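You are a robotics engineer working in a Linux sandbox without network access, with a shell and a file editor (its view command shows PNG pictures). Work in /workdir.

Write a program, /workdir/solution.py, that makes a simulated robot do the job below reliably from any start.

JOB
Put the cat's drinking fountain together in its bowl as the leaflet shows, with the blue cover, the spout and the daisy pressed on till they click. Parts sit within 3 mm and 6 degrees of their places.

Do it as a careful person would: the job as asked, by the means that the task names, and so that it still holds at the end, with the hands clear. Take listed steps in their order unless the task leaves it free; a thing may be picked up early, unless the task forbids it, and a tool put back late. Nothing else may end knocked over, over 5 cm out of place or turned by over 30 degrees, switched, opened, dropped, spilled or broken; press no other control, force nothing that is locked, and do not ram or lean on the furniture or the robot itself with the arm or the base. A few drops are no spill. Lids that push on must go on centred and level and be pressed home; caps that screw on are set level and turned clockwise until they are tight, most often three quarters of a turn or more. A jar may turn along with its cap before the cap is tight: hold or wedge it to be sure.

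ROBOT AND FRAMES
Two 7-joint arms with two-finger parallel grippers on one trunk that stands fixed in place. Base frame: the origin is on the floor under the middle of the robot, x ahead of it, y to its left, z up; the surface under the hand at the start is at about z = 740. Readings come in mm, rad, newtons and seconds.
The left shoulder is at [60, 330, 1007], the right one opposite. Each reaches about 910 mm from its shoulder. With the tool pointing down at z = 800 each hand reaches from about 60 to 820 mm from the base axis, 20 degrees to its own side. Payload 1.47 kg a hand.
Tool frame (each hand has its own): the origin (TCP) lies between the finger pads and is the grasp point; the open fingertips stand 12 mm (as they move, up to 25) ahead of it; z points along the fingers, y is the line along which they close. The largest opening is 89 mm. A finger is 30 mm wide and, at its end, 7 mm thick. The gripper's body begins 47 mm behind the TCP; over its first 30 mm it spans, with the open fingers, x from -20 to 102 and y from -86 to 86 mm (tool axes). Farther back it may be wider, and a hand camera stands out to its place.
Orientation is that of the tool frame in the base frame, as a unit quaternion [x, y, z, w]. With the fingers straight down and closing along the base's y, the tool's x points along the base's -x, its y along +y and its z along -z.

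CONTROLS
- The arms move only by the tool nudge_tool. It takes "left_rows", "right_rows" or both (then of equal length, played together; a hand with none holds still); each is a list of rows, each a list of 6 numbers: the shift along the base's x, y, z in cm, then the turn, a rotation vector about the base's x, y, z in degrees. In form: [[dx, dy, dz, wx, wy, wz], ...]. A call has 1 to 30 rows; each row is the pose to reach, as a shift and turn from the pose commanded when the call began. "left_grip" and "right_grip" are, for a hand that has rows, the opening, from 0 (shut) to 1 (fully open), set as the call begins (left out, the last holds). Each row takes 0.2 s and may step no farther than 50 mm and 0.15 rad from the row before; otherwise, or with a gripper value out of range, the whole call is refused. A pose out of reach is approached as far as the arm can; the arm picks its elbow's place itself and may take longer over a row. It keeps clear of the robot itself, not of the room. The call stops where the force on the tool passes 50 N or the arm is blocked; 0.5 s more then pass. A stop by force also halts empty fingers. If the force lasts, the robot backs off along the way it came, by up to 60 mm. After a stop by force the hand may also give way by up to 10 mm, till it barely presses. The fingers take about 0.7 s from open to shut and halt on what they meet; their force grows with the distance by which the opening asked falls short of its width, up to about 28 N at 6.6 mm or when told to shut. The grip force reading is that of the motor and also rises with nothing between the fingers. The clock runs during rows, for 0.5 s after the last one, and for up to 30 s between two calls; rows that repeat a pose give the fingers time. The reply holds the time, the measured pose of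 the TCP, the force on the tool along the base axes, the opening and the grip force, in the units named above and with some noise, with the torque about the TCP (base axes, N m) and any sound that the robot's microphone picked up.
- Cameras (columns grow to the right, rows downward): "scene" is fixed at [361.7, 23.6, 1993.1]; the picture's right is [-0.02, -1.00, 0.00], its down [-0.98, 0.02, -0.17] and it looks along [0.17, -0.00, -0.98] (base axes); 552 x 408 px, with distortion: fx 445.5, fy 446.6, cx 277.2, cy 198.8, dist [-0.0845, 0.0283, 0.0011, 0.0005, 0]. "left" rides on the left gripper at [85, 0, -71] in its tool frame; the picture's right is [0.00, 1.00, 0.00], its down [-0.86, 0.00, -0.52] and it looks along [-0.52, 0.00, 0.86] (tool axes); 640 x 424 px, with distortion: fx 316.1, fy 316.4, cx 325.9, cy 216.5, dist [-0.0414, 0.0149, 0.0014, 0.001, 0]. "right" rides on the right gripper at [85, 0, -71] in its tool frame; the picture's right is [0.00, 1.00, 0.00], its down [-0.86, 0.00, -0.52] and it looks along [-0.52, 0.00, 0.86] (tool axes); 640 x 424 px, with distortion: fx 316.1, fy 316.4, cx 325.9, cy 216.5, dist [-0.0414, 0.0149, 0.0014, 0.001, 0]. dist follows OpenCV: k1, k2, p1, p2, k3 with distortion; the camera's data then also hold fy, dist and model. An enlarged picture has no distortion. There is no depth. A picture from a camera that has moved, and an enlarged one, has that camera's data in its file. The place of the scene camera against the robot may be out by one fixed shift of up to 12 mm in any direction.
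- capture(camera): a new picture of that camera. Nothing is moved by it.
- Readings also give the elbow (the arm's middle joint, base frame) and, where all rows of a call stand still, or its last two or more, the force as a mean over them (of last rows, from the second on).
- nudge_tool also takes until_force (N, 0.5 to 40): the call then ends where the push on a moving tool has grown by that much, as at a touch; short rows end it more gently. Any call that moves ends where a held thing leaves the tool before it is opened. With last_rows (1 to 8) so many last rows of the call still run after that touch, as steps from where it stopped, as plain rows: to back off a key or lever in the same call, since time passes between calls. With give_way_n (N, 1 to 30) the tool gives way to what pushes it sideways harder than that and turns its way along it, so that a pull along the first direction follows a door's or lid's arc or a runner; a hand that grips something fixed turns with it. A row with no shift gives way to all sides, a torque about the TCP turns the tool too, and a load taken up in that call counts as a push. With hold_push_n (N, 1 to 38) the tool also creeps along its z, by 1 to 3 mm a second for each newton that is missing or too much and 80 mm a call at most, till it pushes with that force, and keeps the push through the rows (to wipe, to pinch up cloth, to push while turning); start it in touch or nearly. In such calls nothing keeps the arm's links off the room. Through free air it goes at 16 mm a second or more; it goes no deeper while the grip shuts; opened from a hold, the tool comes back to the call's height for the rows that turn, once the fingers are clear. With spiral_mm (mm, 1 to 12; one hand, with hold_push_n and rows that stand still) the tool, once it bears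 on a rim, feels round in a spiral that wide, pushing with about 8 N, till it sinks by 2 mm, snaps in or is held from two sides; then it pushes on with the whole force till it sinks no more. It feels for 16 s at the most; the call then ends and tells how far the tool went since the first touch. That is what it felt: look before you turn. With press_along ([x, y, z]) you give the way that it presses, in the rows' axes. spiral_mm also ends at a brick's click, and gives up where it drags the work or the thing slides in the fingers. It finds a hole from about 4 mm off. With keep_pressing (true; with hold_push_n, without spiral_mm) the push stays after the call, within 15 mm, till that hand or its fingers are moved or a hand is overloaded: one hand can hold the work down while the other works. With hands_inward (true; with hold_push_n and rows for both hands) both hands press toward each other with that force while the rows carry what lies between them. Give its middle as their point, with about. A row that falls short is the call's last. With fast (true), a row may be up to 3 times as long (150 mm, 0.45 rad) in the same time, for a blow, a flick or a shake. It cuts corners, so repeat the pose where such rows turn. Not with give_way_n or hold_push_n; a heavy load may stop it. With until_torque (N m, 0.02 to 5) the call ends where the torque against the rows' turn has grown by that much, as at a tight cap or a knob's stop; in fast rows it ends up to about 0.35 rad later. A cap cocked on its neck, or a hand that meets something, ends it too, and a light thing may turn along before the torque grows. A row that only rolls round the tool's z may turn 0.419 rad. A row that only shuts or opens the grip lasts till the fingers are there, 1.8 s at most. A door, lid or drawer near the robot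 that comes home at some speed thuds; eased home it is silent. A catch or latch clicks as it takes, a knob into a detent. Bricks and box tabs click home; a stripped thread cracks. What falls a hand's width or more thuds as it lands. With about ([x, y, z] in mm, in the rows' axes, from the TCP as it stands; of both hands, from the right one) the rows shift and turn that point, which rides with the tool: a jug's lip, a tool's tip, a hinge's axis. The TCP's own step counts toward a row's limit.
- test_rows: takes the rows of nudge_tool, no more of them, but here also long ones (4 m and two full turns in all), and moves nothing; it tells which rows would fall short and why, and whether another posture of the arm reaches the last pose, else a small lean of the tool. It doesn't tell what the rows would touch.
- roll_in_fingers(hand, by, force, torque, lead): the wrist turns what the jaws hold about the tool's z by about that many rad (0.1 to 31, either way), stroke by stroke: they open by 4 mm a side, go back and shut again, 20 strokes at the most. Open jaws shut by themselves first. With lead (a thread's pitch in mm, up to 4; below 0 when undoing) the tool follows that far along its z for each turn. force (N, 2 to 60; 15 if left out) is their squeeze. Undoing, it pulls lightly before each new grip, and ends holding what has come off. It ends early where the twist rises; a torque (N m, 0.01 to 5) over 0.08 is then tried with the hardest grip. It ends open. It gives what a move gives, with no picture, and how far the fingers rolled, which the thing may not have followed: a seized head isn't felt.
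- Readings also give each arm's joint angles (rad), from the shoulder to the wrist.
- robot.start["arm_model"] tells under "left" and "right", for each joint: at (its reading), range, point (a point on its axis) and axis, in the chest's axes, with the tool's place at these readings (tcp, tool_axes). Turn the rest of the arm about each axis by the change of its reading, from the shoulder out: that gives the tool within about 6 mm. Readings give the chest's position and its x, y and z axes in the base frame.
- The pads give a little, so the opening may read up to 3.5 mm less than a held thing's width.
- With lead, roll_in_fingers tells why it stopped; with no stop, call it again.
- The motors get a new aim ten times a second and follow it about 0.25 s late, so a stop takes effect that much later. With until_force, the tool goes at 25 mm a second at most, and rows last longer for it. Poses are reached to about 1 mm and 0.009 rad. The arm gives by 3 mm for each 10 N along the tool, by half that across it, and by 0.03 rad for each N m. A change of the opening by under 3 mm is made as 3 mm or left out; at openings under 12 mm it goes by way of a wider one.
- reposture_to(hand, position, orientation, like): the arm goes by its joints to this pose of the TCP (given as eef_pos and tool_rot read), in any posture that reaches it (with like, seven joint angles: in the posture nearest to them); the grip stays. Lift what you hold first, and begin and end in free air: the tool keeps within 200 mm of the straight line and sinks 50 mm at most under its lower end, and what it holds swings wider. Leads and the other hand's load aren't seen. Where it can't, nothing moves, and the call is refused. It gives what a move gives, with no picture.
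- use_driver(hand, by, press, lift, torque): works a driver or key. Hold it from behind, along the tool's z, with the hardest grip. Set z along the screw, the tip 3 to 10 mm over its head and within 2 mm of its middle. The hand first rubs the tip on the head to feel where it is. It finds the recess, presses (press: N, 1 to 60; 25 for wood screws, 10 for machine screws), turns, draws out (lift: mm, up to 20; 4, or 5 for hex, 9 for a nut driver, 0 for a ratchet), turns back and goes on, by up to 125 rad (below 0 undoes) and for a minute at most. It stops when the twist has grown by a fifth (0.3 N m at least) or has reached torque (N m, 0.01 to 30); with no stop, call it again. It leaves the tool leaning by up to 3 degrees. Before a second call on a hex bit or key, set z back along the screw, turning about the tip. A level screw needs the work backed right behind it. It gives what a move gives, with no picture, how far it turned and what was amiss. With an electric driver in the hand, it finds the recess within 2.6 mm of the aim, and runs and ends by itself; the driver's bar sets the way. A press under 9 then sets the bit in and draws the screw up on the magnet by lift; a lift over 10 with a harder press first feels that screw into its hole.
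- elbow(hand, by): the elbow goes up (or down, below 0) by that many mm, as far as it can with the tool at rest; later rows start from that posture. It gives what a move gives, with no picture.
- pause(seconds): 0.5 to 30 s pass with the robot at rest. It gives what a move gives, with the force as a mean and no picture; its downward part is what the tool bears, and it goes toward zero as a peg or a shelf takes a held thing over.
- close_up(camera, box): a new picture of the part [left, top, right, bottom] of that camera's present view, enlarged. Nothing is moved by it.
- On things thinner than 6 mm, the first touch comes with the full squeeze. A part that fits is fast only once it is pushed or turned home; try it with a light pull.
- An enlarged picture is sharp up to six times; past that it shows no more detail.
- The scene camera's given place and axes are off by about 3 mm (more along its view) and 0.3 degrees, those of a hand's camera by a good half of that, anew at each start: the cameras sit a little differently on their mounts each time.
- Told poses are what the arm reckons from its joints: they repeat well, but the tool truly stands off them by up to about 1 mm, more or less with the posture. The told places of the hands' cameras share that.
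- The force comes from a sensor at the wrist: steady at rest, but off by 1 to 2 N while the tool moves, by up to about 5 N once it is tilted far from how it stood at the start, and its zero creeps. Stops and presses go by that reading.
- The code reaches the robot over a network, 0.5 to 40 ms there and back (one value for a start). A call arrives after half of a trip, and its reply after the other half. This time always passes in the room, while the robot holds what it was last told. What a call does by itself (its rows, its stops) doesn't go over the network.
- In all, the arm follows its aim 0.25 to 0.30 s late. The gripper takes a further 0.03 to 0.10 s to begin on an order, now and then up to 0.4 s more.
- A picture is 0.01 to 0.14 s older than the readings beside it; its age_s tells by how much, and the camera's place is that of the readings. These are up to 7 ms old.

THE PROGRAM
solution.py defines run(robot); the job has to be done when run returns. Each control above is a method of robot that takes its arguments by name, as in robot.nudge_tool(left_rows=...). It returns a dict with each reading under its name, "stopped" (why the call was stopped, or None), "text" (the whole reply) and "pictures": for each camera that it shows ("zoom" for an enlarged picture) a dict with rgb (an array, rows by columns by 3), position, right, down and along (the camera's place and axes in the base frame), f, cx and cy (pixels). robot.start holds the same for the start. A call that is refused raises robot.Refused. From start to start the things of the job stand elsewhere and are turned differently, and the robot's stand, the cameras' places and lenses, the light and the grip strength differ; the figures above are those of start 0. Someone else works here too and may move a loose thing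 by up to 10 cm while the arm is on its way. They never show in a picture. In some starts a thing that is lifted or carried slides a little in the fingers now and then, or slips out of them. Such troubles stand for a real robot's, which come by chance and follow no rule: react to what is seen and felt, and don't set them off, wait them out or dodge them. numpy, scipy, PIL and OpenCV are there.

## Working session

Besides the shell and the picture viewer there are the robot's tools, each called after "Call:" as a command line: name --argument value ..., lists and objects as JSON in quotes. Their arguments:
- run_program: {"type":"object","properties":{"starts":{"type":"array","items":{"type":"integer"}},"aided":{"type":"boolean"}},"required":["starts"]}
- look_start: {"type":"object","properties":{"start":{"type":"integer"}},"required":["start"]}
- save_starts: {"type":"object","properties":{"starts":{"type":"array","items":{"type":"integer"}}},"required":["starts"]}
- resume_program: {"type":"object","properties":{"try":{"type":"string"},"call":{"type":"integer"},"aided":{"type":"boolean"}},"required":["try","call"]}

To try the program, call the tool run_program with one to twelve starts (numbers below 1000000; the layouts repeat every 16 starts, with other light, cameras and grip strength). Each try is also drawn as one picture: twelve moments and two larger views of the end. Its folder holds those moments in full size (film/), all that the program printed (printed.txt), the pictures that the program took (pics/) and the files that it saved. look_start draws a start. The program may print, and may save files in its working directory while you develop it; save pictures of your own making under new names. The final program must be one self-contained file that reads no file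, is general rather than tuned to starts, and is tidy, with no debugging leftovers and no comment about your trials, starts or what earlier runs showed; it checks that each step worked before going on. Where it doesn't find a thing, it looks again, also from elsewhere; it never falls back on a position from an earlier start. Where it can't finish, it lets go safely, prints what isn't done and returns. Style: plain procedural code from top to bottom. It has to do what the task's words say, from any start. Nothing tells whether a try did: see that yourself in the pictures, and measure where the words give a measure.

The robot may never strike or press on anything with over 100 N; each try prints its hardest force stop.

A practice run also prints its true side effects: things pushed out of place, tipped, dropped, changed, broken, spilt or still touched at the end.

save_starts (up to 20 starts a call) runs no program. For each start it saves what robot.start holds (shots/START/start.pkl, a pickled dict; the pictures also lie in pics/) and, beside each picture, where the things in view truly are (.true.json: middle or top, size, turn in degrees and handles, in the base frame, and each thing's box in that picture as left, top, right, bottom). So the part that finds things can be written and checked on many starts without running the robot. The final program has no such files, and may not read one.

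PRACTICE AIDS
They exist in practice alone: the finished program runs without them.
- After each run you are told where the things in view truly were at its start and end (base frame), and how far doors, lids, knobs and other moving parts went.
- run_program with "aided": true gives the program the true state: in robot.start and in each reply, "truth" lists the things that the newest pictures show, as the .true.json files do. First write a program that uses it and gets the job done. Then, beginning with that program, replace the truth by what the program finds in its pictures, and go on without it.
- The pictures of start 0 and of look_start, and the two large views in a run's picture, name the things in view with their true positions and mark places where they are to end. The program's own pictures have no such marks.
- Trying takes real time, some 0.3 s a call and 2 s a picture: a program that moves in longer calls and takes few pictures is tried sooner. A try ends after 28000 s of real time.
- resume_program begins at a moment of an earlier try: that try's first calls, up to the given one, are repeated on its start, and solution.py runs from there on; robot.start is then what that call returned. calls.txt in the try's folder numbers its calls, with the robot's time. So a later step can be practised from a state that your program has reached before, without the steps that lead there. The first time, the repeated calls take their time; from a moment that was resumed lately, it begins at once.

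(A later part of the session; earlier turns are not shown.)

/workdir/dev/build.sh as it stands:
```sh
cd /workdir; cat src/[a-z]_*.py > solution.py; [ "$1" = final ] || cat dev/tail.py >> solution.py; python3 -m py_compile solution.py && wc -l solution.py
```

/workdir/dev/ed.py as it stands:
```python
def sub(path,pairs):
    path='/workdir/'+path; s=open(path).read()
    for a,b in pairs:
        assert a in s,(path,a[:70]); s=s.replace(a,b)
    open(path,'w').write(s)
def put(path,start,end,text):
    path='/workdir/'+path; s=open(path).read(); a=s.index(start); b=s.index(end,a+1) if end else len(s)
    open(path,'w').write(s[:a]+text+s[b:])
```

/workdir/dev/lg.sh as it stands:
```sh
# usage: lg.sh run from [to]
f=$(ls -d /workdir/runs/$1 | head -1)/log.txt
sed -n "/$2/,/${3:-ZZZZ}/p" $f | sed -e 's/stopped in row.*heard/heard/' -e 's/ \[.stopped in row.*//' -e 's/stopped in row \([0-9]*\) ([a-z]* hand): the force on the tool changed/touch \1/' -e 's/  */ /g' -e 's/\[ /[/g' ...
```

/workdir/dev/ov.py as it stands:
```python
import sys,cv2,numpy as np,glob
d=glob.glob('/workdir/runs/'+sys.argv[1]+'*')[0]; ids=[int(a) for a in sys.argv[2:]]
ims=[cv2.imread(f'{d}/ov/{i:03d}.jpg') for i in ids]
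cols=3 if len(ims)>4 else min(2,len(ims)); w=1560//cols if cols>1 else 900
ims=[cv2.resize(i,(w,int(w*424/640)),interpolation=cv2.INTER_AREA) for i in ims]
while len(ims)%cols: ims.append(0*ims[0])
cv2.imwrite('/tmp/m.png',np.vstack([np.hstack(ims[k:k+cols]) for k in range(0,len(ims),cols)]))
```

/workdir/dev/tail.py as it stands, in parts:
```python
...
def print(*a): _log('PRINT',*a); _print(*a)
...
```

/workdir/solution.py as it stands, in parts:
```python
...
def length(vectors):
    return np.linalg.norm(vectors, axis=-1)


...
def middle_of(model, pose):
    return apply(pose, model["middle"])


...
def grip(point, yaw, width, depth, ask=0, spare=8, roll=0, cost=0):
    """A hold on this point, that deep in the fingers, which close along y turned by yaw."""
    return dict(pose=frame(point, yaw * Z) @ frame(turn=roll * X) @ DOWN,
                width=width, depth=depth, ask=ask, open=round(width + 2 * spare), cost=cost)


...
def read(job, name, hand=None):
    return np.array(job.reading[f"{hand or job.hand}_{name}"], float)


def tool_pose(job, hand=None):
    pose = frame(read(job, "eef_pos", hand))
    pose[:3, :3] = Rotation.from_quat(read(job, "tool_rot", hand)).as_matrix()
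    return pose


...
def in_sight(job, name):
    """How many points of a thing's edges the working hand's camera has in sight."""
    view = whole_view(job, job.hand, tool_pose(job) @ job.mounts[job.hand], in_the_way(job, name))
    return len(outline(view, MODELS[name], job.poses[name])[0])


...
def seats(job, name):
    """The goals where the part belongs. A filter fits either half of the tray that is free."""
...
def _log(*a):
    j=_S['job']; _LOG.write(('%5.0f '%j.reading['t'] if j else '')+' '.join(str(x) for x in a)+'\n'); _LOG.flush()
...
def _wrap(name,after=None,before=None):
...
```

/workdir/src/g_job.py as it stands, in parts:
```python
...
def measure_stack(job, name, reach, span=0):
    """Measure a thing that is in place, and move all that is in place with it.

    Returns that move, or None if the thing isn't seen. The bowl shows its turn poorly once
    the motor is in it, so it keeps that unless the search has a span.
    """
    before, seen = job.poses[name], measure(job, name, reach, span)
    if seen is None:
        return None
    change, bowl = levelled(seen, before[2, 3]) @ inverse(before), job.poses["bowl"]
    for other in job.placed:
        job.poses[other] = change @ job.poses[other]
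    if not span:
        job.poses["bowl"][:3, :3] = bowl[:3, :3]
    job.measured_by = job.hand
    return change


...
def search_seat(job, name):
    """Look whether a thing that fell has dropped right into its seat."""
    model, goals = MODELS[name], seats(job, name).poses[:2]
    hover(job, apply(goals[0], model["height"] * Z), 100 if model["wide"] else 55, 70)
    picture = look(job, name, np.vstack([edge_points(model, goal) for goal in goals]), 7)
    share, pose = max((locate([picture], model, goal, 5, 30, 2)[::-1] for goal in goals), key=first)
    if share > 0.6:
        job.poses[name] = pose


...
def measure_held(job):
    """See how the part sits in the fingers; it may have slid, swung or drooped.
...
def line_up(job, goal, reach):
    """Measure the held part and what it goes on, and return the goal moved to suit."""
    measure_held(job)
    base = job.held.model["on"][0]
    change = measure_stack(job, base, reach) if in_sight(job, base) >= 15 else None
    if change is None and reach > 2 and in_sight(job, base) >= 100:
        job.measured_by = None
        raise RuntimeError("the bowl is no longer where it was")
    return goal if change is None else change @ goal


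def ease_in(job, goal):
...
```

```bash
cd /workdir; python3 - <<'E'
import glob,re
from collections import defaultdict
D=defaultdict(list)
for f in sorted(glob.glob('runs/056*/log.txt')):
    for l in open(f):
        m=re.search(r'SEAT (\w+) (\D+?) #',l)
        if m:
            q=re.findall(r'q (\S+) n (\d+)',l)[-2:]; q=max(q); D[(m[2],m[1])].append(f'{q[0]}/{q[1]}')
for k,v in D.items(): print(k,*v)
E
python3 dev/stat.py 056 | cut -c1-400; sh dev/lg.sh 056_start5024 "PART motor" "PART rotor" | cut -c1-170 | grep -v "reply.*touch" | head -90
```

```text
('motor', 'empty') 0.16/396 0.16/377 0.18/389 0.15/389
('motor', 'full') 0.86/378 0.83/391 0.84/378 0.85/378
('rotor', 'empty') 0.15/143 0.21/136 0.22/135 0.22/143
('rotor', 'full') 0.95/146 0.94/143 0.93/144 0.97/146
('cover', 'empty') 0.37/271 0.39/264 0.39/277 0.52/264
('cover', 'full') 0.88/262 0.85/261 0.84/258 0.89/257
('foam ring', 'empty') 0.38/263 0.32/263 0.38/262 0.40/255
('foam ring', 'full') 0.86/263 0.85/264 0.80/264 0.87/263
('spout', 'empty') 0.16/220 0.17/217 0.17/220 0.20/227
('spout', 'full') 0.84/246 0.80/220 0.85/220 0.81/220
('tray', 'empty') 0.15/669 0.14/626 0.14/671 0.16/659
('tray', 'full') 0.93/720 0.85/743 0.90/767 0.94/727
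('first filter', 'empty') 0.45/261 0.41/249 0.44/263 0.42/266
('first filter', 'full') 0.93/213 0.87/261 0.89/332 0.93/267
('second filter', 'empty') 0.25/280 0.44/256 0.27/215 0.21/267
('second filter', 'full') 0.94/268 0.94/234 0.97/222 0.87/209
('dish', 'empty') 0.41/451 0.38/461 0.39/455 0.42/420
('dish', 'full') 0.84/444 0.86/447 0.81/425 0.82/421
('daisy', 'empty') 0.14/259 0.13/259 0.12/259 0.12/260
('daisy', 'full') 0.81/259 0.93/259 0.94/258 0.92/259
LOWER
   motor 0.2 -0.3 0.5 6.1/6.6/4.0/5.9/7.2/5.7/6.1/6.1>8.6FAIL 5.6/5.8/7.3/6.0/5.4/6.1/2.2
   rotor 4.0 15.1>4.6 6.5 4.9
   cover 2.0 1.9 1.7 1.8
   foam ring 0.6 -0.9 -1.0 0.1
   spout 11.2>1.9 10.5>1.6 1.6 2.2
   tray -0.3 0.2 -0.2 8.5/0.7
   first filter 2.2 2.0 1.7 1.8
   second filter 0.6 1.4 1.2 1.8
   dish 1.8 2.3 2.0 2.4
   daisy 0.4 2.2 1.3 8.9>0.9
SNAP
   cover 25.5 22.2 13.0 14.4
   spout 25.9 19.6 26.1 28.5
   daisy 25.6 19.8 22.5 18.7
WEAK
WEAKHELD
SLID
   motor start5023@63:[0.2 0.1 3.5][-0.2  0.3  0.2]
   first filter start5023@558:[ 1.1 -0.2  2.9][0.2 2.4 0.2]
   tray start5024@727:[-0.7  0.   3. ][-0.1 -3.9  0.1] start5024@734:[-1.3 -0.1  3.7][-0.1 -4.5 -0. ] start5024@768:[-1.3  0.   2.9][-0.  -3.7  0. ]
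 36 PART motor call 22 real 43
 36 plan 0.3s motor left final grip 1 w 40 56 [555.7 205 777.2] beta 8 tilt 0 far 436 -> [631 -0 748.]
 40 measure motor #6 q 0.86 n 382 [555.4 206.4 740 ] yaw -5.8 lean 0.0 moved [-0.4 1.4 -0 ] | true d [0.4 0.4] z 740.0 yaw 174.0 tilt 0
 40 plan 0.3s motor left final grip 1 w 40 56 [555.4 206.4 777.2] beta 8 tilt 0 far 435 -> [631 -0 748.]
 47 measure motor #7 q 0.69 n 378 [555.4 206 740.1] yaw -5.9 lean 0.0 moved [0 -0.4 0.1] | true d [0.4 0 ] z 740.0 yaw 174.0 tilt 0
 53 took motor gap 40.0 in hand [-1.2 -0 37.4]
 53 reply [555.8, 206.5, 880.1] F [0.2, -0.1, -0.2] gap 0.0 the held thing left the tool; the commanded ['heard: thud']
 56 PRINT Setback: the motor slipped out of the fingers.
 56 PART motor call 32 real 65
 60 view 2 [array([358.8, -192.5, 1976.9]), array([358.8, -192.5, 1976.9]), array([358.8, -192.5, 1976.9])] None
 60 survey 8s moto[548 211.] roto[427 -97.] cove[491 -96.] foam[464 98.] spou[571 -147.] tray[768 249.] firs[487 -357.] seco[577 385.] dish[840 -379.] dais[837 -30.]
 60 plan 0.3s motor left final grip 1 w 40 56 [548.2 211.2 777.2] beta 1 tilt 0 far 427 -> [631 -0 748.]
 67 measure motor #8 q 0.86 n 382 #9 q 0.87 n 383 #10 q 0.44 n 125 #11 q 0.53 n 177 #12 q 0.98 n 124 [547.4 212.3 739.9] yaw -12.9 lean 0.5 moved [-0.8 1.1 -0.1] | t
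 67 plan 0.3s motor left final grip 1 w 40 56 [547.8 212.2 777.1] beta 1 tilt 0 far 428 -> [631 -0 748.]
 74 measure motor #13 q 0.69 n 378 [547.7 212.2 740.1] yaw -13.0 lean 0.0 moved [0.3 -0.1 0.1] | true d [0.7 0.2] z 740.0 yaw 167.0 tilt 0
 84 took motor gap 40.0 in hand [-0 -0 36.8]
 84 reply [547.8, 211.8, 833.3] F [0.3, -0.1, -0.1] gap 0.0 he held thing left the tool; the commanded p []
 85 PRINT Setback: the motor slipped out of the fingers.
 85 PART motor call 52 real 97
 91 view 3 [array([358.8, -192.5, 1976.9]), array([358.8, -192.5, 1976.9]), array([358.8, -192.5, 1976.9])] None
 91 survey 12s moto[551 208.]180 roto[427 -97.] cove[491 -96.] foam[464 98.] spou[571 -147.] tray[768 249.] firs[487 -357.] seco[577 385.] dish[840 -379.] dais[837 -
 91 plan 2.2s motor left STAGE90 grip 1 w 40 56 [545.5 209.5 767.7] beta 1 tilt 50 far 297 -> [406 249 765.]
 100 measure motor #14 q 1.00 n 95 #15 q 0.81 n 385 #16 q 0.86 n 203 #17 q 0.79 n 212 #18 q 1.00 n 95 [550.2 210.3 739.8] yaw -12.7 lean 0.1 moved [-1 2.1 -33.2] | t
 100 plan 0.4s motor left final grip 1 w 40 56 [550.2 210.3 777.1] beta 1 tilt 0 far 429 -> [631 -0 748.]
 110 measure motor #19 q 0.68 n 378 [550.8 210.2 740.1] yaw -12.6 lean 0.0 moved [0.5 -0.1 0.1] | true d [0.8 0.2] z 740.0 yaw 167.0 tilt 0
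 116 took motor gap 40.0 in hand [0.2 -0 36.7]
 116 reply [550.5, 209.7, 882.0] F [0.2, 0.1, 0.0] gap 19.2 the held thing left the tool; the commanded ['heard: thud']
 120 PRINT Setback: the motor slipped out of the fingers.
 120 PART motor call 71 real 142
 124 view 4 [array([358.8, -192.5, 1976.9]), array([358.8, -192.5, 1976.9]), array([358.8, -192.5, 1976.9])] None
 124 survey 8s moto[556 205.] roto[427 -97.] cove[491 -96.] foam[464 98.] spou[571 -147.] tray[768 249.] firs[487 -357.] seco[577 385.] dish[840 -379.] dais[837 -30.
 124 plan 0.4s motor left final grip 0 w 50 66 [556 204.6 776 ] beta -79 tilt 0 far 436 -> [631 -0 748.]
 135 measure motor #20 q 0.84 n 382 #21 q 0.84 n 382 #22 q 0.47 n 108 #23 q 0.55 n 130 #24 q 0.95 n 128 [554.4 205.7 739.8] yaw -2.7 lean 0.6 moved [-1.6 1 -0.2] | t
 135 plan 0.6s motor left final grip 0 w 50 66 [554.6 205.4 775.8] beta -79 tilt 1 far 436 -> [631 -0 748.]
 144 measure motor #25 q 0.64 n 374 [554.8 205.4 740 ] yaw -2.7 lean 0.0 moved [0.4 -0.3 -0 ] | true d [-0.2 -0.6] z 740.0 yaw 177.0 tilt 0
 153 took motor gap 50.0 in hand [-0.4 0 36.4]
 159 held #26 q 0.66 n 313 #27 q 0.70 n 313 #28 q 0.68 n 313 moved [0 -0 -0.2] [0 -0.4 0.2] gap 50.0 | true d [0.1 -1 ] z 845.0 yaw 177.0 tilt 0
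 165 held #29 q 0.66 n 313 #30 q 0.71 n 313 #31 q 0.71 n 313 moved [0.5 -0.2 0.3] [0.2 0.9 0 ] gap 50.0 | true d [0.7 0.2] z 845.0 yaw -90.0 tilt 1
 167 measure bowl #32 q 0.89 n 455 [630.8 0.4 740.1] yaw 90.0 lean 0.1 moved [-0 0.6 0.1] | true d [0.9 0.3] z 740.0 yaw -90.0 tilt 0
 173 held #33 q 0.74 n 313 #34 q 0.73 n 313 #35 q 0.73 n 313 moved [-0.1 0.2 0.1] [-0.1 -0 0.1] gap 50.0 | true d [1.5 0.1] z 763.0 yaw -90.0 tilt 1
 175 measure bowl #36 q 0.78 n 103 [631.8 0.1 740.3] yaw 92.3 lean 0.0 moved [1 -0.3 0.3] | true d [1.8 0.1] z 740.0 yaw -90.0 tilt 0
 181 lowered to 6.1 off [-0.6 -0.2] F [-0.3 0.1 -0.2]
 183 held #37 q 0.73 n 313 #38 q 0.73 n 313 #39 q 0.74 n 313 moved [-0 0 0.] [-0 -0 0.] gap 50.0 | true d [1.3 0.5] z 757.0 yaw -88.0 tilt 1
 187 reply [631.9, -0.3, 791.1] F [0.0, -0.3, -0.3] gap 50.0 ouch; the commanded pose now lies on the row []
 189 lowered to 6.6 off [-0.1 -0.5] F [0 -0.3 -0.3]
 191 held #40 q 0.75 n 313 #41 q 0.74 n 313 #42 q 0.76 n 313 moved [-0 0 0.] [-0.1 0 0 ] gap 50.0 | true d [0.7 -0.1] z 758.0 yaw -87.0 tilt 1
 193 reply [631.0, 0.7, 788.6] F [1.2, -0.6, -1.2] gap 50.0 ouch; the commanded pose now lies on the row []
 195 lowered to 4.0 off [0 -0.5] F [1.2 -0.6 -1.2]
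 197 held #43 q 0.74 n 313 #44 q 0.72 n 313 #45 q 0.73 n 313 moved [-0 -0 0.] [0.1 0 -0 ] gap 50.0 | true d [1 0.5] z 755.0 yaw -88.0 tilt 1
 198 reply [630.9, 0.5, 790.5] F [0.0, -0.5, -0.2] gap 50.0 ouch; the commanded pose now lies on the row []
 200 lowered to 5.9 off [-0.1 -0.3] F [0 -0.5 -0.2]
 202 held #46 q 0.74 n 313 #47 q 0.75 n 313 #48 q 0.73 n 313 moved [-0 0 -0.] [-0.1 -0 0 ] gap 50.0 | true d [0.1 -0 ] z 757.0 yaw -87.0 tilt 0
 206 reply [632.8, 1.4, 791.8] F [0.1, 0.2, -0.2] gap 50.0 ouch; the commanded pose now lies on the row []
 207 lowered to 7.2 off [-0.3 0.1] F [0.1 0.2 -0.2]
 209 held #49 q 0.76 n 313 #50 q 0.73 n 313 #51 q 0.76 n 313 moved [-0 -0 0.] [0.1 0 0.1] gap 50.0 | true d [0.9 0.8] z 759.0 yaw -88.0 tilt 1
 213 reply [630.9, 0.0, 790.3] F [0.8, 0.4, 0.2] gap 50.0 ouch; the commanded pose now lies on the row []
 216 lowered to 5.7 off [0.3 0.1] F [0.8 0.4 0.2]
 218 held #52 q 0.75 n 313 #53 q 0.74 n 313 #54 q 0.74 n 313 moved [0 0.1 0 ] [-0.1 0 -0 ] gap 50.0 | true d [0.8 0.3] z 757.0 yaw -87.0 tilt 1
 222 reply [630.4, -0.3, 790.7] F [0.6, 0.6, 0.2] gap 50.0 ouch; the commanded pose now lies on the row []
 223 lowered to 6.1 off [-0 -0.1] F [0.6 0.6 0.2]
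 225 held #55 q 0.74 n 313 #56 q 0.73 n 313 #57 q 0.74 n 313 moved [-0 0.1 0 ] [-0.1 -0 -0 ] gap 50.0 | true d [1.3 -0.2] z 757.0 yaw -88.0 tilt 0
 228 reply [631.3, 0.9, 790.7] F [0.1, -0.2, -0.2] gap 50.0 ouch; the commanded pose now lies on the row []
 229 lowered to 6.1 off [-0.5 -0.9] F [0.1 -0.2 -0.2]
 232 held #58 q 0.73 n 313 #59 q 0.71 n 313 #60 q 0.73 n 313 moved [-0 -0.1 0 ] [0.1 0 0 ] gap 50.0 | true d [0.8 0.5] z 757.0 yaw -88.0 tilt 1
 232 eased False 8.6
 232 PRINT Setback: the motor doesn't go into its place.
 232 PART motor call 157 real 289
 247 lowered to -0.0 off [0.3 -0.6] F [0.2 0.6 0.2]
 250 plan 0.4s motor left final grip 0 w 50 66 [570 180 776.] beta -14 tilt 0 far 456 -> [632 0 748.]
 255 measure motor #61 q 0.88 n 382 #62 q 0.88 n 382 #63 q 0.49 n 106 #64 q 0.61 n 129 #65 q 0.93 n 128 [570.7 179.6 740 ] yaw 59.9 lean 0.0 moved [0.7 -0.4 0 ] | tr
 255 plan 0.4s motor left final grip 0 w 50 66 [570.8 179.6 776 ] beta -14 tilt 0 far 457 -> [632 0 748.]
 263 measure motor #66 q 0.69 n 374 [570.3 179.5 740 ] yaw 59.9 lean 0.0 moved [-0.5 -0.1 0 ] | true d [0.3 -0.5] z 740.0 yaw -120.0 tilt 0
 270 took motor gap 50.0 in hand [-0.3 -0 36.2]
 270 reply [570.6, 179.4, 881.2] F [0.7, 0.3, -0.4] gap 24.0 the held thing left the tool; the commanded ['heard: thud']
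 274 PRINT Setback: the motor slipped out of the fingers.
 274 PART motor call 176 real 334
 278 view 5 [array([358.8, -192.5, 1976.9]), array([358.8, -192.5, 1976.9]), array([358.8, -192.5, 1976.9])] None
 278 survey 8s moto[572 179.]180 roto[427 -97.] cove[491 -96.] foam[464 98.] spou[571 -147.] tray[768 249.] firs[487 -357.] seco[577 385.] dish[840 -379.] dais[837 -
 278 plan 2.1s motor left STAGE90 grip 1 w 40 56 [573.6 184.3 767.7] beta -91 tilt 50 far 501 -> [406 249 765.]
 292 measure motor #67 q 1.00 n 95 #68 q 0.72 n 385 #69 q 0.81 n 125 #70 q 0.78 n 113 #71 q 1.00 n 95 [570.6 180.6 739.9] yaw 73.0 lean 0.6 moved [-1.3 1.9 -33.1] | 
 292 plan 0.4s motor left final grip 0 w 50 66 [570.6 180.9 775.8] beta -1 tilt 1 far 455 -> [632 0 748.]
 303 measure motor #72 q 0.70 n 374 [571.8 180.6 740 ] yaw 73.1 lean 0.0 moved [1.2 0 0 ] | true d [0.8 -0.4] z 740.0 yaw -107.0 tilt 0
 310 took motor gap 50.0 in hand [0.1 0 35.9]
 316 held #73 q 0.73 n 313 #74 q 0.71 n 313 #75 q 0.72 n 313 moved [0.2 0 0.2] [0.1 0.3 -0 ] gap 50.0 | true d [1.2 -0.5] z 845.0 yaw -107.0 tilt 0
 320 held #76 q 0.71 n 313 #77 q 0.68 n 313 #78 q 0.71 n 313 moved [-0.2 0.1 0.1] [-0.2 -0.1 0.5] gap 50.0 | true d [0.1 -0.3] z 845.0 yaw -90.0 tilt 0
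 322 measure bowl #79 q 0.88 n 445 [630.5 0.5 740.1] yaw 90.1 lean 0.2 moved [-1.3 0.4 0.1] | true d [0.6 0.5] z 740.0 yaw -90.0 tilt 0
 328 held #80 q 0.74 n 313 #81 q 0.73 n 313 #82 q 0.74 n 313 moved [0.2 -0.2 0 ] [0.2 0.2 -0.5] gap 50.0 | true d [0.4 0.5] z 764.0 yaw -89.0 tilt 0
 330 measure bowl #83 q 0.68 n 102 [631.2 1.6 740.2] yaw 87.6 lean 0.0 moved [0.7 1.1 0.2] | true d [1.2 1.6] z 740.0 yaw -90.0 tilt 0
 336 lowered to 5.6 off [-0.3 -0.6] F [0.3 -0.7 -0.1]
 339 held #84 q 0.71 n 313 #85 q 0.73 n 313 #86 q 0.71 n 313 moved [-0 0 -0.] [0 -0 -0.1] gap 50.0 | true d [0.9 -0.6] z 757.0 yaw -92.0 tilt 1
```

```bash
cd /workdir; cat > dev/motor_stat.py <<'E'
import glob,re,numpy as np
V=lambda s:np.array(s.split(),float)
R=[]
for d in sorted(glob.glob('/workdir/runs/0[2-9]*/log.txt')):
    part=None; ms=[]; hs=[]; lo=[]; g=None
    for l in open(d):
        m=re.search(r'PART (.*) call',l)
        if m: part=m[1]; ms=[]; hs=[]; lo=[]
        if part!='motor': continue
        m=re.search(r'grip (\d) w (\d+)',l)
        if m: g=m[2]
        m=re.search(r'measure bowl .*q (\S+) n (\d+) +\[.*?\] yaw (\S+).*true d \[(.*?)\] z \S+ yaw (\S+)',l)
        if m and hs and not lo: ms.append((int(m[2]),(float(m[3])-float(m[5])+90)%180-90,V(m[4]),hs[-1]))
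        m=re.search(r'held .*true d \[(.*?)\]',l)
        if m: hs.append(V(m[1]))
        m=re.search(r'lowered to (\S+)',l)
        if m: lo.append(float(m[1]))
        if 'eased' in l and len(ms)==2: R.append((d.split('/')[-2],g,ms,lo))
for g in('40','50'):
    S=[r for r in R if r[1]==g]; print('grip',g,len(S),'tries',np.bincount([len(r[3]) for r in S]))
    for k in(0,1):
        print('  n',np.percentile([r[2][k][0] for r in S],[10,50,90]),'yaw rms %.2f'%np.sqrt(np.mean([r[2][k][1]**2 for r in S])),'xy rel rms %.2f'%np.sqrt(np.mean([((r[2][k][2]-r[2][1][3])**2).sum() for r in S])))
    for r in S:
        if len(r[3])>1: print('   ',r[0],[(m[0],round(m[1],1),(m[2]-r[2][1][3]).round(1).tolist()) for m in r[2]],r[3])
E
python3 dev/motor_stat.py; python3 dev/ov.py 056_start5024 32 36 83 35
```

```text
grip 40 5 tries [0 5]
  n [358.6 386.  400.2] yaw rms 0.06 xy rel rms 0.33
  n [108.4 127.  134.4] yaw rms 0.43 xy rel rms 0.67
grip 50 36 tries [ 0 34  0  0  0  0  0  1  1]
  n [383.5 455.  457.5] yaw rms 0.12 xy rel rms 0.71
  n [103.  121.  135.5] yaw rms 0.62 xy rel rms 0.73
    056_start5024 [(455, 0.0, [-0.6, 0.2]), (103, 2.3, [0.3, 0.0])] [6.1, 6.6, 4.0, 5.9, 7.2, 5.7, 6.1, 6.1]
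    056_start5024 [(445, 0.1, [0.2, 0.0]), (102, -2.4, [0.8, 1.1])] [5.6, 5.8, 7.3, 6.0, 5.4, 6.1, 2.2]
```

View /tmp/m.png

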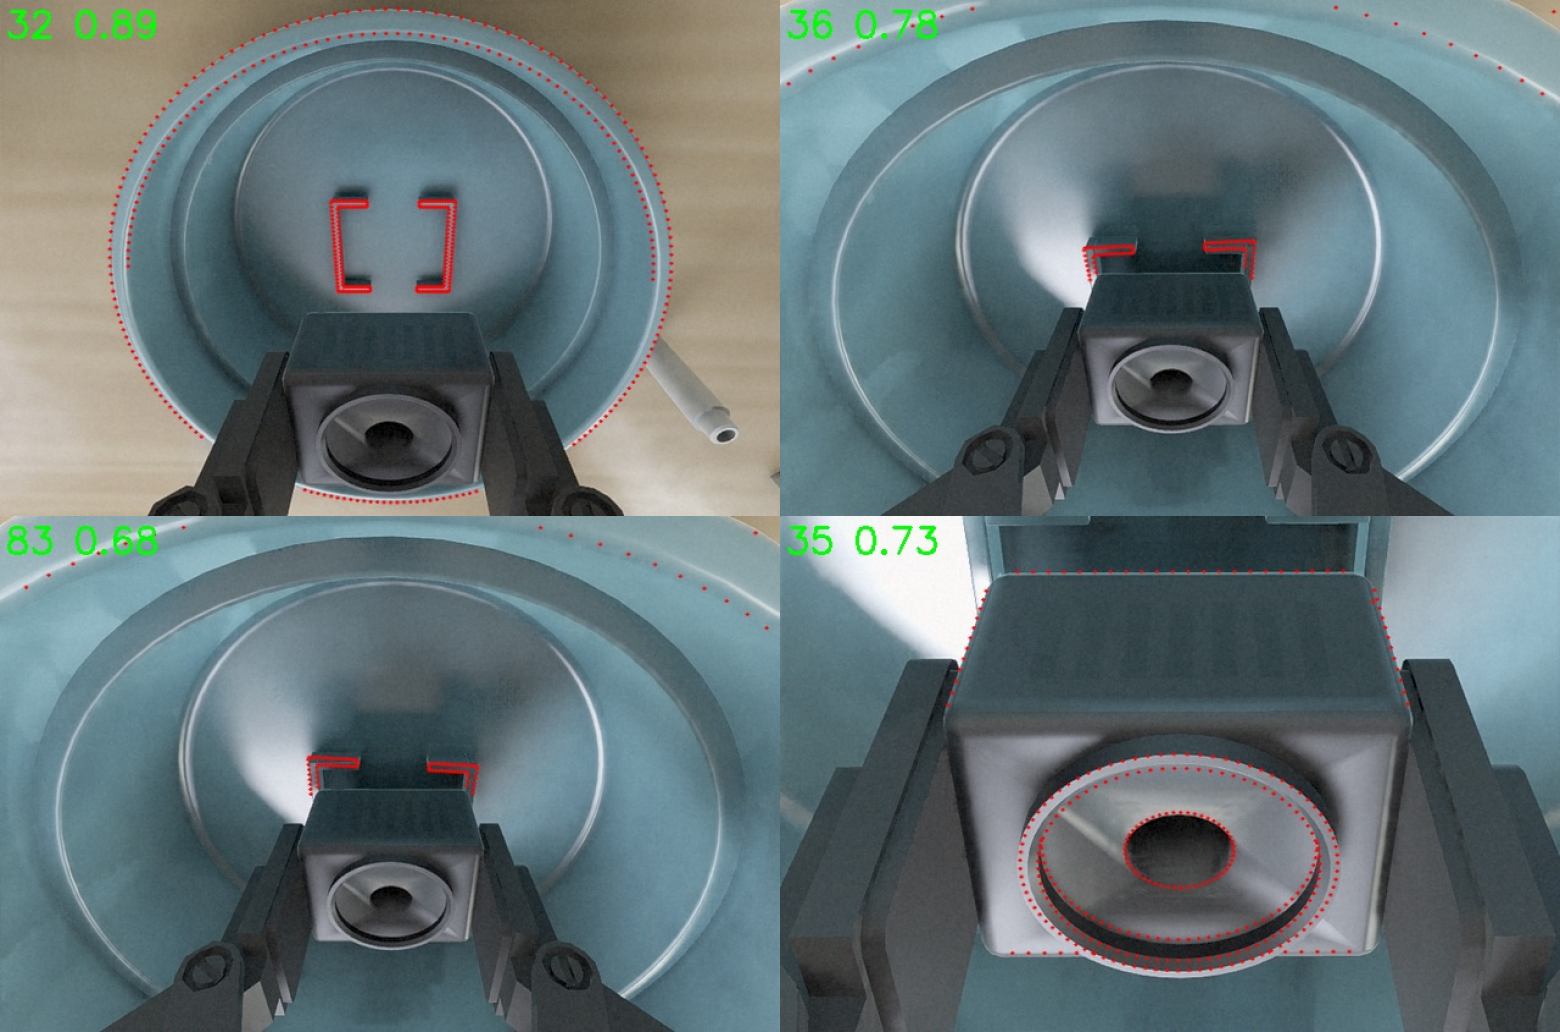

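```bash
cd /workdir; cat > /tmp/e.py <<'E'
exec(open('/workdir/dev/ed.py').read())
sub('src/g_job.py',[
("    if share > 0.6:\n        job.poses[name] = pose","    if share > 0.65:\n        job.poses[name] = pose"),
('''    if not span:
        job.poses["bowl"][:3, :3]''','''    if "motor" in job.placed and not span:
        job.poses["bowl"][:3, :3]'''),
('''    """Measure the held part and what it goes on, and return the goal moved to suit."""
    measure_held(job)
    base = job.held.model["on"][0]
    change = measure_stack(job, base, reach) if in_sight(job, base) >= 15 else None
''','''    """Measure the held part and what it goes on, and return the goal moved to suit.

    From deep inside it, the bowl shows too little of itself to be measured.
    """
    measure_held(job)
    base = job.held.model["on"][0]
    if in_sight(job, base) < (200 if base == "bowl" and reach < 2 else 15):
        return goal
    change = measure_stack(job, base, reach)
'''),
])
E
python3 /tmp/e.py
cat > dev/x_drop.py <<'E'

_dropped=set()
def _drop(r,j,*a):
    n=j.held.name; g=seats(j,n).poses[0]
    h=(middle_of(j.held.model,tool_pose(j)@j.held.pose)-middle_of(j.held.model,g)); 
    lim=j.held.model['entry']+(50 if n=='foam ring' else 10)
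    if n not in _dropped and length((tool_pose(j)@j.held.pose-g)[:2,3])<6 and h[2]<lim:
        _dropped.add(n); _log('FORCED DROP',n,h); rb=j.robot; z=[[0]*6]*4
        rb.nudge_tool(**{j.hand+'_rows':z,j.hand+'_grip':min(1,(j.held.grip['open'])/88.8)})
        j.reading=rb.nudge_tool(**{j.hand+'_rows':z,j.hand+'_grip':j.held.grip['ask']/88.8})
_wrap('measure_held',_drop)
E
sh dev/build.sh; cat dev/x_drop.py >> solution.py
```

```text
1877 solution.py
```

Call:
run_program --starts '[5024,3044,2001]' --aided true

```text
start 5024: the program ran to its end; ended at 1035 s after 313 calls; force stops 0; side effects: none; picture: runs/057_start5024/film.png
truly, at the start (base frame, mm): cordless pump motor middle [555.0, 206.0, 756.0], turned 174.0 degrees; pump rotor middle [425.0, -96.0, 753.0], turned -178.0 degrees; foam ring middle [462.0, 99.0, 749.0], turned -107.0 degrees; filter tray middle [768.0, 250.0, 753.0], turned 12.0 degrees; carbon filter middle [575.0, 386.0, 752.0], turned 163.0 degrees; carbon filter middle [486.0, -357.0, 752.0], turned -124.0 degrees; drinking dish middle [839.0, -380.0, 748.0], turned 30.0 degrees; rotor cover middle [490.0, -96.0, 753.0], turned 33.0 degrees; riser spout middle [569.0, -146.0, 779.0], turned -101.0 degrees; plastic daisy middle [836.0, -29.0, 754.0], turned 122.0 degrees; fountain bowl middle [630.0, 0.0, 785.0], turned -90.0 degrees
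truly, at the end (base frame, mm): cordless pump motor middle [629.0, -1.0, 764.0], turned -90.0 degrees; pump rotor middle [624.0, 0.0, 784.0], turned -101.0 degrees; foam ring middle [462.0, 99.0, 749.0], turned -107.0 degrees; filter tray middle [768.0, 250.0, 753.0], turned 12.0 degrees; carbon filter middle [575.0, 386.0, 752.0], turned 163.0 degrees; carbon filter middle [486.0, -357.0, 752.0], turned -124.0 degrees; drinking dish middle [839.0, -380.0, 748.0], turned 30.0 degrees; rotor cover middle [490.0, -96.0, 753.0], turned 33.0 degrees; riser spout middle [569.0, -146.0, 779.0], turned -101.0 degrees; plastic daisy middle [836.0, -29.0, 754.0], turned 122.0 degrees
Setback: the motor slipped out of the fingers.
Setback: the hand was stopped on its way.
Setback: the rotor slipped out of the fingers.
Giving up: the rotor can't be found.
Not done: the rotor is not in place; the cover is not in place; the foam ring is not in place; the spout is not in place; the tray is not in place; the first filter is not in place; the second filter is not in place; the dish is not in place; the daisy is not in place.

start 3044: the program ran to its end; ended at 2353 s after 855 calls; force stops 0; side effects: cf pump on the floor; picture: runs/057_start3044/film.png
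truly, at the start (base frame, mm): cordless pump motor middle [734.0, 253.0, 756.0], turned 92.0 degrees; pump rotor middle [409.0, 125.0, 753.0], turned -124.0 degrees; foam ring middle [374.0, -137.0, 749.0], turned 86.0 degrees; filter tray middle [735.0, 455.0, 753.0], turned -118.0 degrees; carbon filter middle [520.0, 306.0, 752.0], turned 153.0 degrees; carbon filter middle [473.0, -308.0, 752.0], turned 60.0 degrees; drinking dish middle [769.0, -249.0, 748.0], turned 64.0 degrees; rotor cover middle [470.0, 121.0, 753.0], turned -130.0 degrees; riser spout middle [568.0, -75.0, 779.0], turned -117.0 degrees; plastic daisy middle [435.0, -28.0, 754.0], turned -57.0 degrees; fountain bowl middle [630.0, 100.0, 785.0], turned -90.0 degrees
truly, at the end (base frame, mm): cordless pump motor middle [268.0, 557.0, 25.0], turned 168.0 degrees; pump rotor middle [409.0, 125.0, 753.0], turned -124.0 degrees; foam ring middle [374.0, -137.0, 749.0], turned 86.0 degrees; filter tray middle [735.0, 455.0, 753.0], turned -118.0 degrees; carbon filter middle [520.0, 306.0, 752.0], turned 153.0 degrees; carbon filter middle [473.0, -308.0, 752.0], turned 60.0 degrees; drinking dish middle [769.0, -249.0, 748.0], turned 64.0 degrees; rotor cover middle [470.0, 121.0, 753.0], turned -130.0 degrees; riser spout middle [568.0, -75.0, 779.0], turned -117.0 degrees; plastic daisy middle [435.0, -28.0, 754.0], turned -57.0 degrees
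Setback: the motor slipped out of the fingers.
Setback: the motor can't be taken where it seems to lie.
Setback: the motor is no longer where it was.
Setback: the motor is no longer where it was.
Setback: the motor can't be taken where it seems to lie.
Setback: the motor is no longer where it was.
Setback: the motor is no longer where it was.
Setback: the motor is no longer where it was.
Setback: the motor is no longer where it was.
Setback: the motor is no longer where it was.
Setback: the motor is no longer where it was.
Setback: the motor is no longer where it was.
Setback: the motor is no longer where it was.
Setback: the motor is no longer where it was.
Giving up: the motor didn't get into its place.
Not done: the motor is not in place; the rotor is not in place; the cover is not in place; the foam ring is not in place; the spout is not in place; the tray is not in place; the first filter is not in place; the second filter is not in place; the dish is not in place; the daisy is not in place.

start 2001: the program ran to its end; ended at 1598 s after 946 calls; force stops 0; side effects: none; picture: runs/057_start2001/film.png
truly, at the start (base frame, mm): cordless pump motor middle [435.0, -12.0, 756.0], turned -124.0 degrees; pump rotor middle [570.0, 207.0, 753.0], turned -173.0 degrees; foam ring middle [465.0, -128.0, 749.0], turned 32.0 degrees; filter tray middle [732.0, 308.0, 753.0], turned -95.0 degrees; carbon filter middle [368.0, 253.0, 752.0], turned -97.0 degrees; carbon filter middle [506.0, -360.0, 752.0], turned 146.0 degrees; drinking dish middle [752.0, -349.0, 748.0], turned 91.0 degrees; rotor cover middle [814.0, -72.0, 753.0], turned -102.0 degrees; riser spout middle [751.0, -51.0, 779.0], turned -56.0 degrees; plastic daisy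 middle [707.0, 162.0, 754.0], turned -147.0 degrees; fountain bowl middle [630.0, 0.0, 785.0], turned -90.0 degrees
truly, at the end (base frame, mm): cordless pump motor middle [629.0, 1.0, 764.0], turned -90.0 degrees; pump rotor middle [629.0, 2.0, 775.0], turned 142.0 degrees; foam ring middle [630.0, 1.0, 787.0], turned 16.0 degrees; filter tray middle [629.0, 0.0, 813.0], turned -89.0 degrees; carbon filter middle [628.0, 43.0, 815.0], turned 91.0 degrees; drinking dish middle [629.0, 1.0, 838.0], turned 123.0 degrees; riser spout middle [629.0, 1.0, 832.0], turned -2.0 degrees; plastic daisy middle [629.0, 1.0, 875.0], turned 146.0 degrees
Setback: the motor slipped out of the fingers.
Setback: the hand was stopped on its way.
Setback: the rotor slipped out of the fingers.
Setback: the cover doesn't go into its place.
Setback: the foam ring is no longer where it was.
Setback: the tray slipped out of the fingers.
Setback: the tray can't be taken where it seems to lie.
Setback: the first filter slipped out of the fingers.
Setback: the second filter slipped out of the fingers.
Setback: the second filter can't be taken where it seems to lie.
Setback: the dish slipped out of the fingers.
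Setback: the dish can't be taken where it seems to lie.
The fountain is together.
```

```bash
cd /workdir; sh dev/lg.sh 057_start3044 "FORCED" "ZZZ" | cut -c1-190 | head -60
```

```text
 72 FORCED DROP motor [1 -0.3 15.1]
 76 reply [630.3, 99.0, 803.6] F [0.8, -0.4, 0.7] gap 0.0 he held thing left the tool; the commanded p []
 77 PRINT Setback: the motor slipped out of the fingers.
 77 PART motor call 47 real 79
 84 view 2 [array([138.2, 169 , 2306.1]), array([138.2, 169 , 2306.1]), array([138.2, 169 , 2306.1])] None
 84 reply [532.7, 279.5, 1176.5] F [0.0, 0.3, -0.1] gap 88.4 ['heard: thud, thud, thud']
 94 view 3 [array([619.7, 279.3, 1250.1]), array([620 , 280.6, 1250.2])] [0.185, -0.251, -0.066, 2.068, -0.126, 0.705, 0.187]
 103 view 4 [array([540 , -20.6, 1250.2]), array([540.5, -18.9, 1250 ])] [0.489, -0.028, 0.307, 1.78, -0.513, 0.981, 1.002]
 117 view 5 [array([620.4, -280.2, 1250.1]), array([619.6, -279.7, 1249.8])] [0.113, -0.253, 0.0, 2.065, -0.105, 0.709, 0.171]
 126 view 6 [array([540 , 19.5, 1250.4]), array([540.4, 21.2, 1249.7])] [0.428, -0.023, 0.374, 1.765, -0.515, 1.0, 0.991]
 126 survey 47s roto[410 124.] cove[470 120.] foam[374 -137.] spou[569 -77.] tray[737 453.] firs[522 305.] seco[473 -309.] dish[769 -250.] dais[435 -29.]
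 151 fallen 135s motor round [630.7 99 800 ] #16 q 0.17 n 385 #17 q 0.17 n 386 #18 q 0.31 n 191 #19 q 0.31 n 173 [594 111.5 762.1] yaw 167.5 lean 61.5 | true d [311.
 194 fallen 115s motor round [630.3 98.9 800 ] #20 q 0.34 n 214 #21 q 0.34 n 255 [596.2 110.9 764.4] yaw 57.2 lean 61.6 | true d [313.6 -439.9] z 0.0 yaw 168.0 tilt 
 236 fallen 116s motor round [590 85 800.] #22 q 0.29 n 229 #23 q 0.29 n 135 [631.3 91.3 784.8] yaw -4.5 lean 104.0 | true d [363.4 -483.2] z 0.0 yaw 168.0 tilt 90
 279 fallen 116s motor round [760 85 755.] #24 q 0.59 n 186 #25 q 0.59 n 216 [748.7 53.8 762.3] yaw 63.8 lean 69.7 | true d [464.9 -497.2] z 0.0 yaw 168.0 tilt 90
 279 PRINT Setback: the motor can't be taken where it seems to lie.
 279 PART motor call 116 real 706
 315 view 7 [array([138.2, 169 , 2306.1]), array([138.2, 169 , 2306.1]), array([138.2, 169 , 2306.1])] None
 324 view 8 [array([619.7, 280.5, 1250 ]), array([620.2, 280.5, 1249.7])] [0.904, -0.333, -0.688, 2.049, -0.45, 0.766, 0.403]
 333 view 9 [array([540.4, -20.9, 1250.4]), array([539.6, -20.4, 1249.7])] [1.148, -0.024, -0.339, 1.777, -0.543, 0.995, 1.023]
 348 view 10 [array([620.3, -280.3, 1249.6]), array([619.7, -280.2, 1250.1])] [0.583, -0.278, -0.417, 2.058, -0.29, 0.726, 0.302]
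 356 view 11 [array([540.2, 20.1, 1250.1]), array([539.2, 19.9, 1250.3])] [0.852, -0.026, -0.045, 1.773, -0.531, 0.997, 1.005]
 356 survey 57s roto[410 124.] cove[470 120.] foam[374 -137.] spou[569 -77.] tray[737 453.] firs[522 305.] seco[473 -309.] dish[769 -250.] dais[435 -29.]
 380 fallen 129s motor round [732.9 59.8 755 ] #26 q 0.16 n 377 #27 q 0.14 n 377 #28 q 0.60 n 159 #29 q 0.60 n 222 [746.4 49.2 765.7] yaw 121.0 lean 72.6 | true d [4
 380 plan 5.1s motor left STAGE90 grip 1 w 40 56 [731.9 50.2 792.7] beta -4 tilt 12 far 633 -> [390 498 765.]
 380 reply [728.9, 58.4, 885.1] F [0.2, 0.3, -0.5] gap 56.4 ['left hand out of reach, approached as far as the arm can: row 4 (row 4: joint 1 at its end (1 is at the
 412 reply [726.6, 61.9, 912.4] F [0.4, 0.6, -0.4] gap 56.4 ['left hand out of reach, approached as far as the arm can: row 4 (row 4: joint 1 at its end (1 is at the
 422 measure motor #30 q 0.37 n 213 #31 q 0.24 n 156 #32 q 0.31 n 227 #33 q 0.24 n 229 #34 q 0.29 n 95 None moved 
 422 PRINT Setback: the motor is no longer where it was.
 422 PART motor call 172 real 937
 429 view 12 [array([138.2, 169 , 2306.1]), array([138.2, 169 , 2306.1]), array([138.2, 169 , 2306.1])] None
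 439 view 13 [array([620 , 279.8, 1249.5]), array([619.5, 280.8, 1250.1])] [0.545, -0.274, -0.386, 2.068, -0.272, 0.714, 0.291]
 447 view 14 [array([540 , -20.6, 1249.6]), array([540.1, -19.9, 1250 ])] [0.815, -0.023, -0.01, 1.777, -0.529, 0.991, 1.009]
 462 view 15 [array([620.3, -279.3, 1249.3]), array([619.7, -280.3, 1251.2])] [1.126, -0.41, -0.848, 2.03, -0.604, 0.829, 0.51]
 470 view 16 [array([540.4, 20.1, 1249 ]), array([539.5, 19.6, 1251 ])] [1.494, -0.031, -0.675, 1.766, -0.557, 1.011, 1.026]
 470 survey 41s moto[444 -43.]90 roto[410 124.] cove[470 120.] foam[374 -137.] spou[569 -77.] tray[737 453.] firs[522 305.] seco[473 -309.] dish[769 -250.] dais[435 
 470 plan 9.0s motor right STAGE90 grip 2 w 52.0 60 [443.7 -43.3 783.5] beta -97 tilt 0 far 404 -> [676 -459 765.]
 486 measure motor #35 q 0.42 n 109 #36 q 0.16 n 403 #37 q 0.43 n 109 #38 q 0.32 n 259 #39 q 0.22 n 142 None moved 
 486 PRINT Setback: the motor is no longer where it was.
 486 PART motor call 215 real 997
 493 view 17 [array([138.2, 169 , 2306.1]), array([138.2, 169 , 2306.1]), array([138.2, 169 , 2306.1])] None
 502 view 18 [array([620.5, 280 , 1249.9]), array([620 , 279.7, 1250.7])] [1.051, -0.38, -0.801, 2.046, -0.548, 0.791, 0.468]
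 511 view 19 [array([539.7, -20.1, 1248.9]), array([539.4, -20.4, 1250.7])] [1.41, -0.028, -0.593, 1.773, -0.555, 1.002, 1.028]
 526 view 20 [array([619.2, -279.2, 1250.3]), array([620.6, -280 , 1249.8])] [1.491, -0.646, -1.031, 1.99, -0.93, 1.023, 0.707]
 534 view 21 [array([539.7, 20 , 1250.5]), array([539.8, 20 , 1250.2])] [2.367, 0.321, -1.754, 1.792, -0.086, 0.904, 0.723]
 534 survey 40s roto[410 124.] cove[470 120.] foam[374 -137.] spou[569 -77.] tray[737 453.] firs[522 305.] seco[473 -309.] dish[769 -250.] dais[435 -29.]
 560 fallen 159s motor round [443.7 -43.3 755 ] #40 q 0.17 n 377 #41 q 0.18 n 376 #42 q 0.28 n 193 #43 q 0.28 n 144 [524.7 -1.1 760.5] yaw 6.0 lean 45.2 | true d [26
 602 fallen 144s motor round [630.3 98.9 800 ] #44 q 0.34 n 206 #45 q 0.34 n 208 [596.3 111.5 763.6] yaw 159.5 lean 61.7 | true d [313.6 -439.5] z 0.0 yaw 168.0 tilt
 646 fallen 139s motor round [420 -85 755.] #46 q 0.27 n 125 #47 q 0.27 n 298 [381.6 -138.4 764.6] yaw 59.7 lean 94.8 | true d [129.1 -704.3] z 0.0 yaw 168.0 tilt 90
 688 fallen 134s motor round [420 85 755.] #48 q 0.22 n 143 #49 q 0.22 n 75 [497.4 69.5 779.9] yaw -177.4 lean 110.3 | true d [232.1 -470.9] z 0.0 yaw 168.0 tilt 90
 732 fallen 137s motor round [590 -85 755.] #50 q 0.37 n 142 #51 q 0.37 n 363 [640.7 -37.1 758.4] yaw 177.8 lean 51.0 | true d [370.4 -580.3] z 0.0 yaw 168.0 tilt 90
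 774 fallen 142s motor round [590 85 800.] #52 q 0.37 n 146 #53 q 0.37 n 191 [591.8 111.5 762 ] yaw 59.1 lean 66.5 | true d [308.8 -438.7] z 0.0 yaw 168.0 tilt 90
 819 fallen 142s motor round [420 -255 755.] #54 q 0.33 n 176 #55 q 0.33 n 202 [388.9 -153.7 779.2] yaw -27.9 lean 123.5 | true d [129.7 -722.8] z 0.0 yaw 168.0 tilt
 867 fallen 140s motor round [590 -255 755.] #56 q 0.41 n 216 #57 q 0.41 n 183 [518.5 -336.5 774.7] yaw 100.5 lean 118.3 | true d [266.3 -891.7] z 0.0 yaw 168.0 tilt
 910 fallen 139s motor round [420 255 755.] #58 q 0.16 n 90 #59 q 0.16 n 100 [508.7 322.8 792.9] yaw -104.3 lean 116.7 | true d [233.9 -219.6] z 0.0 yaw 168.0 tilt 9
 955 fallen 143s motor round [760 -85 755.] #60 q 0.32 n 65 #61 q 0.32 n 197 [817.1 -187.6 776.1] yaw 157.9 lean 114.8 | true d [557.9 -730.9] z 0.0 yaw 168.0 tilt 9
 1004 fallen 146s motor round [590 255 755.] #62 q 0.36 n 273 #63 q 0.36 n 155 [640.5 229.1 760.7] yaw 82.0 lean 58.9 | true d [371.6 -343.3] z 0.0 yaw 168.0 tilt 90
 1041 reply [752.8, 88.2, 887.9] F [0.6, 0.1, -0.7] gap 88.4 ['left hand out of reach, approached as far as the arm can: row 8 (row 8: joint 1 at its end (1 is at th
 1044 fallen 141s motor round [760 85 755.] #64 q 0.66 n 197 #65 q 0.66 n 143 [719 6.8 766.2] yaw 175.0 lean 71.5 | true d [439.8 -537.3] z 0.0 yaw 168.0 tilt 90
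 1044 PRINT Setback: the motor can't be taken where it seems to lie.
```

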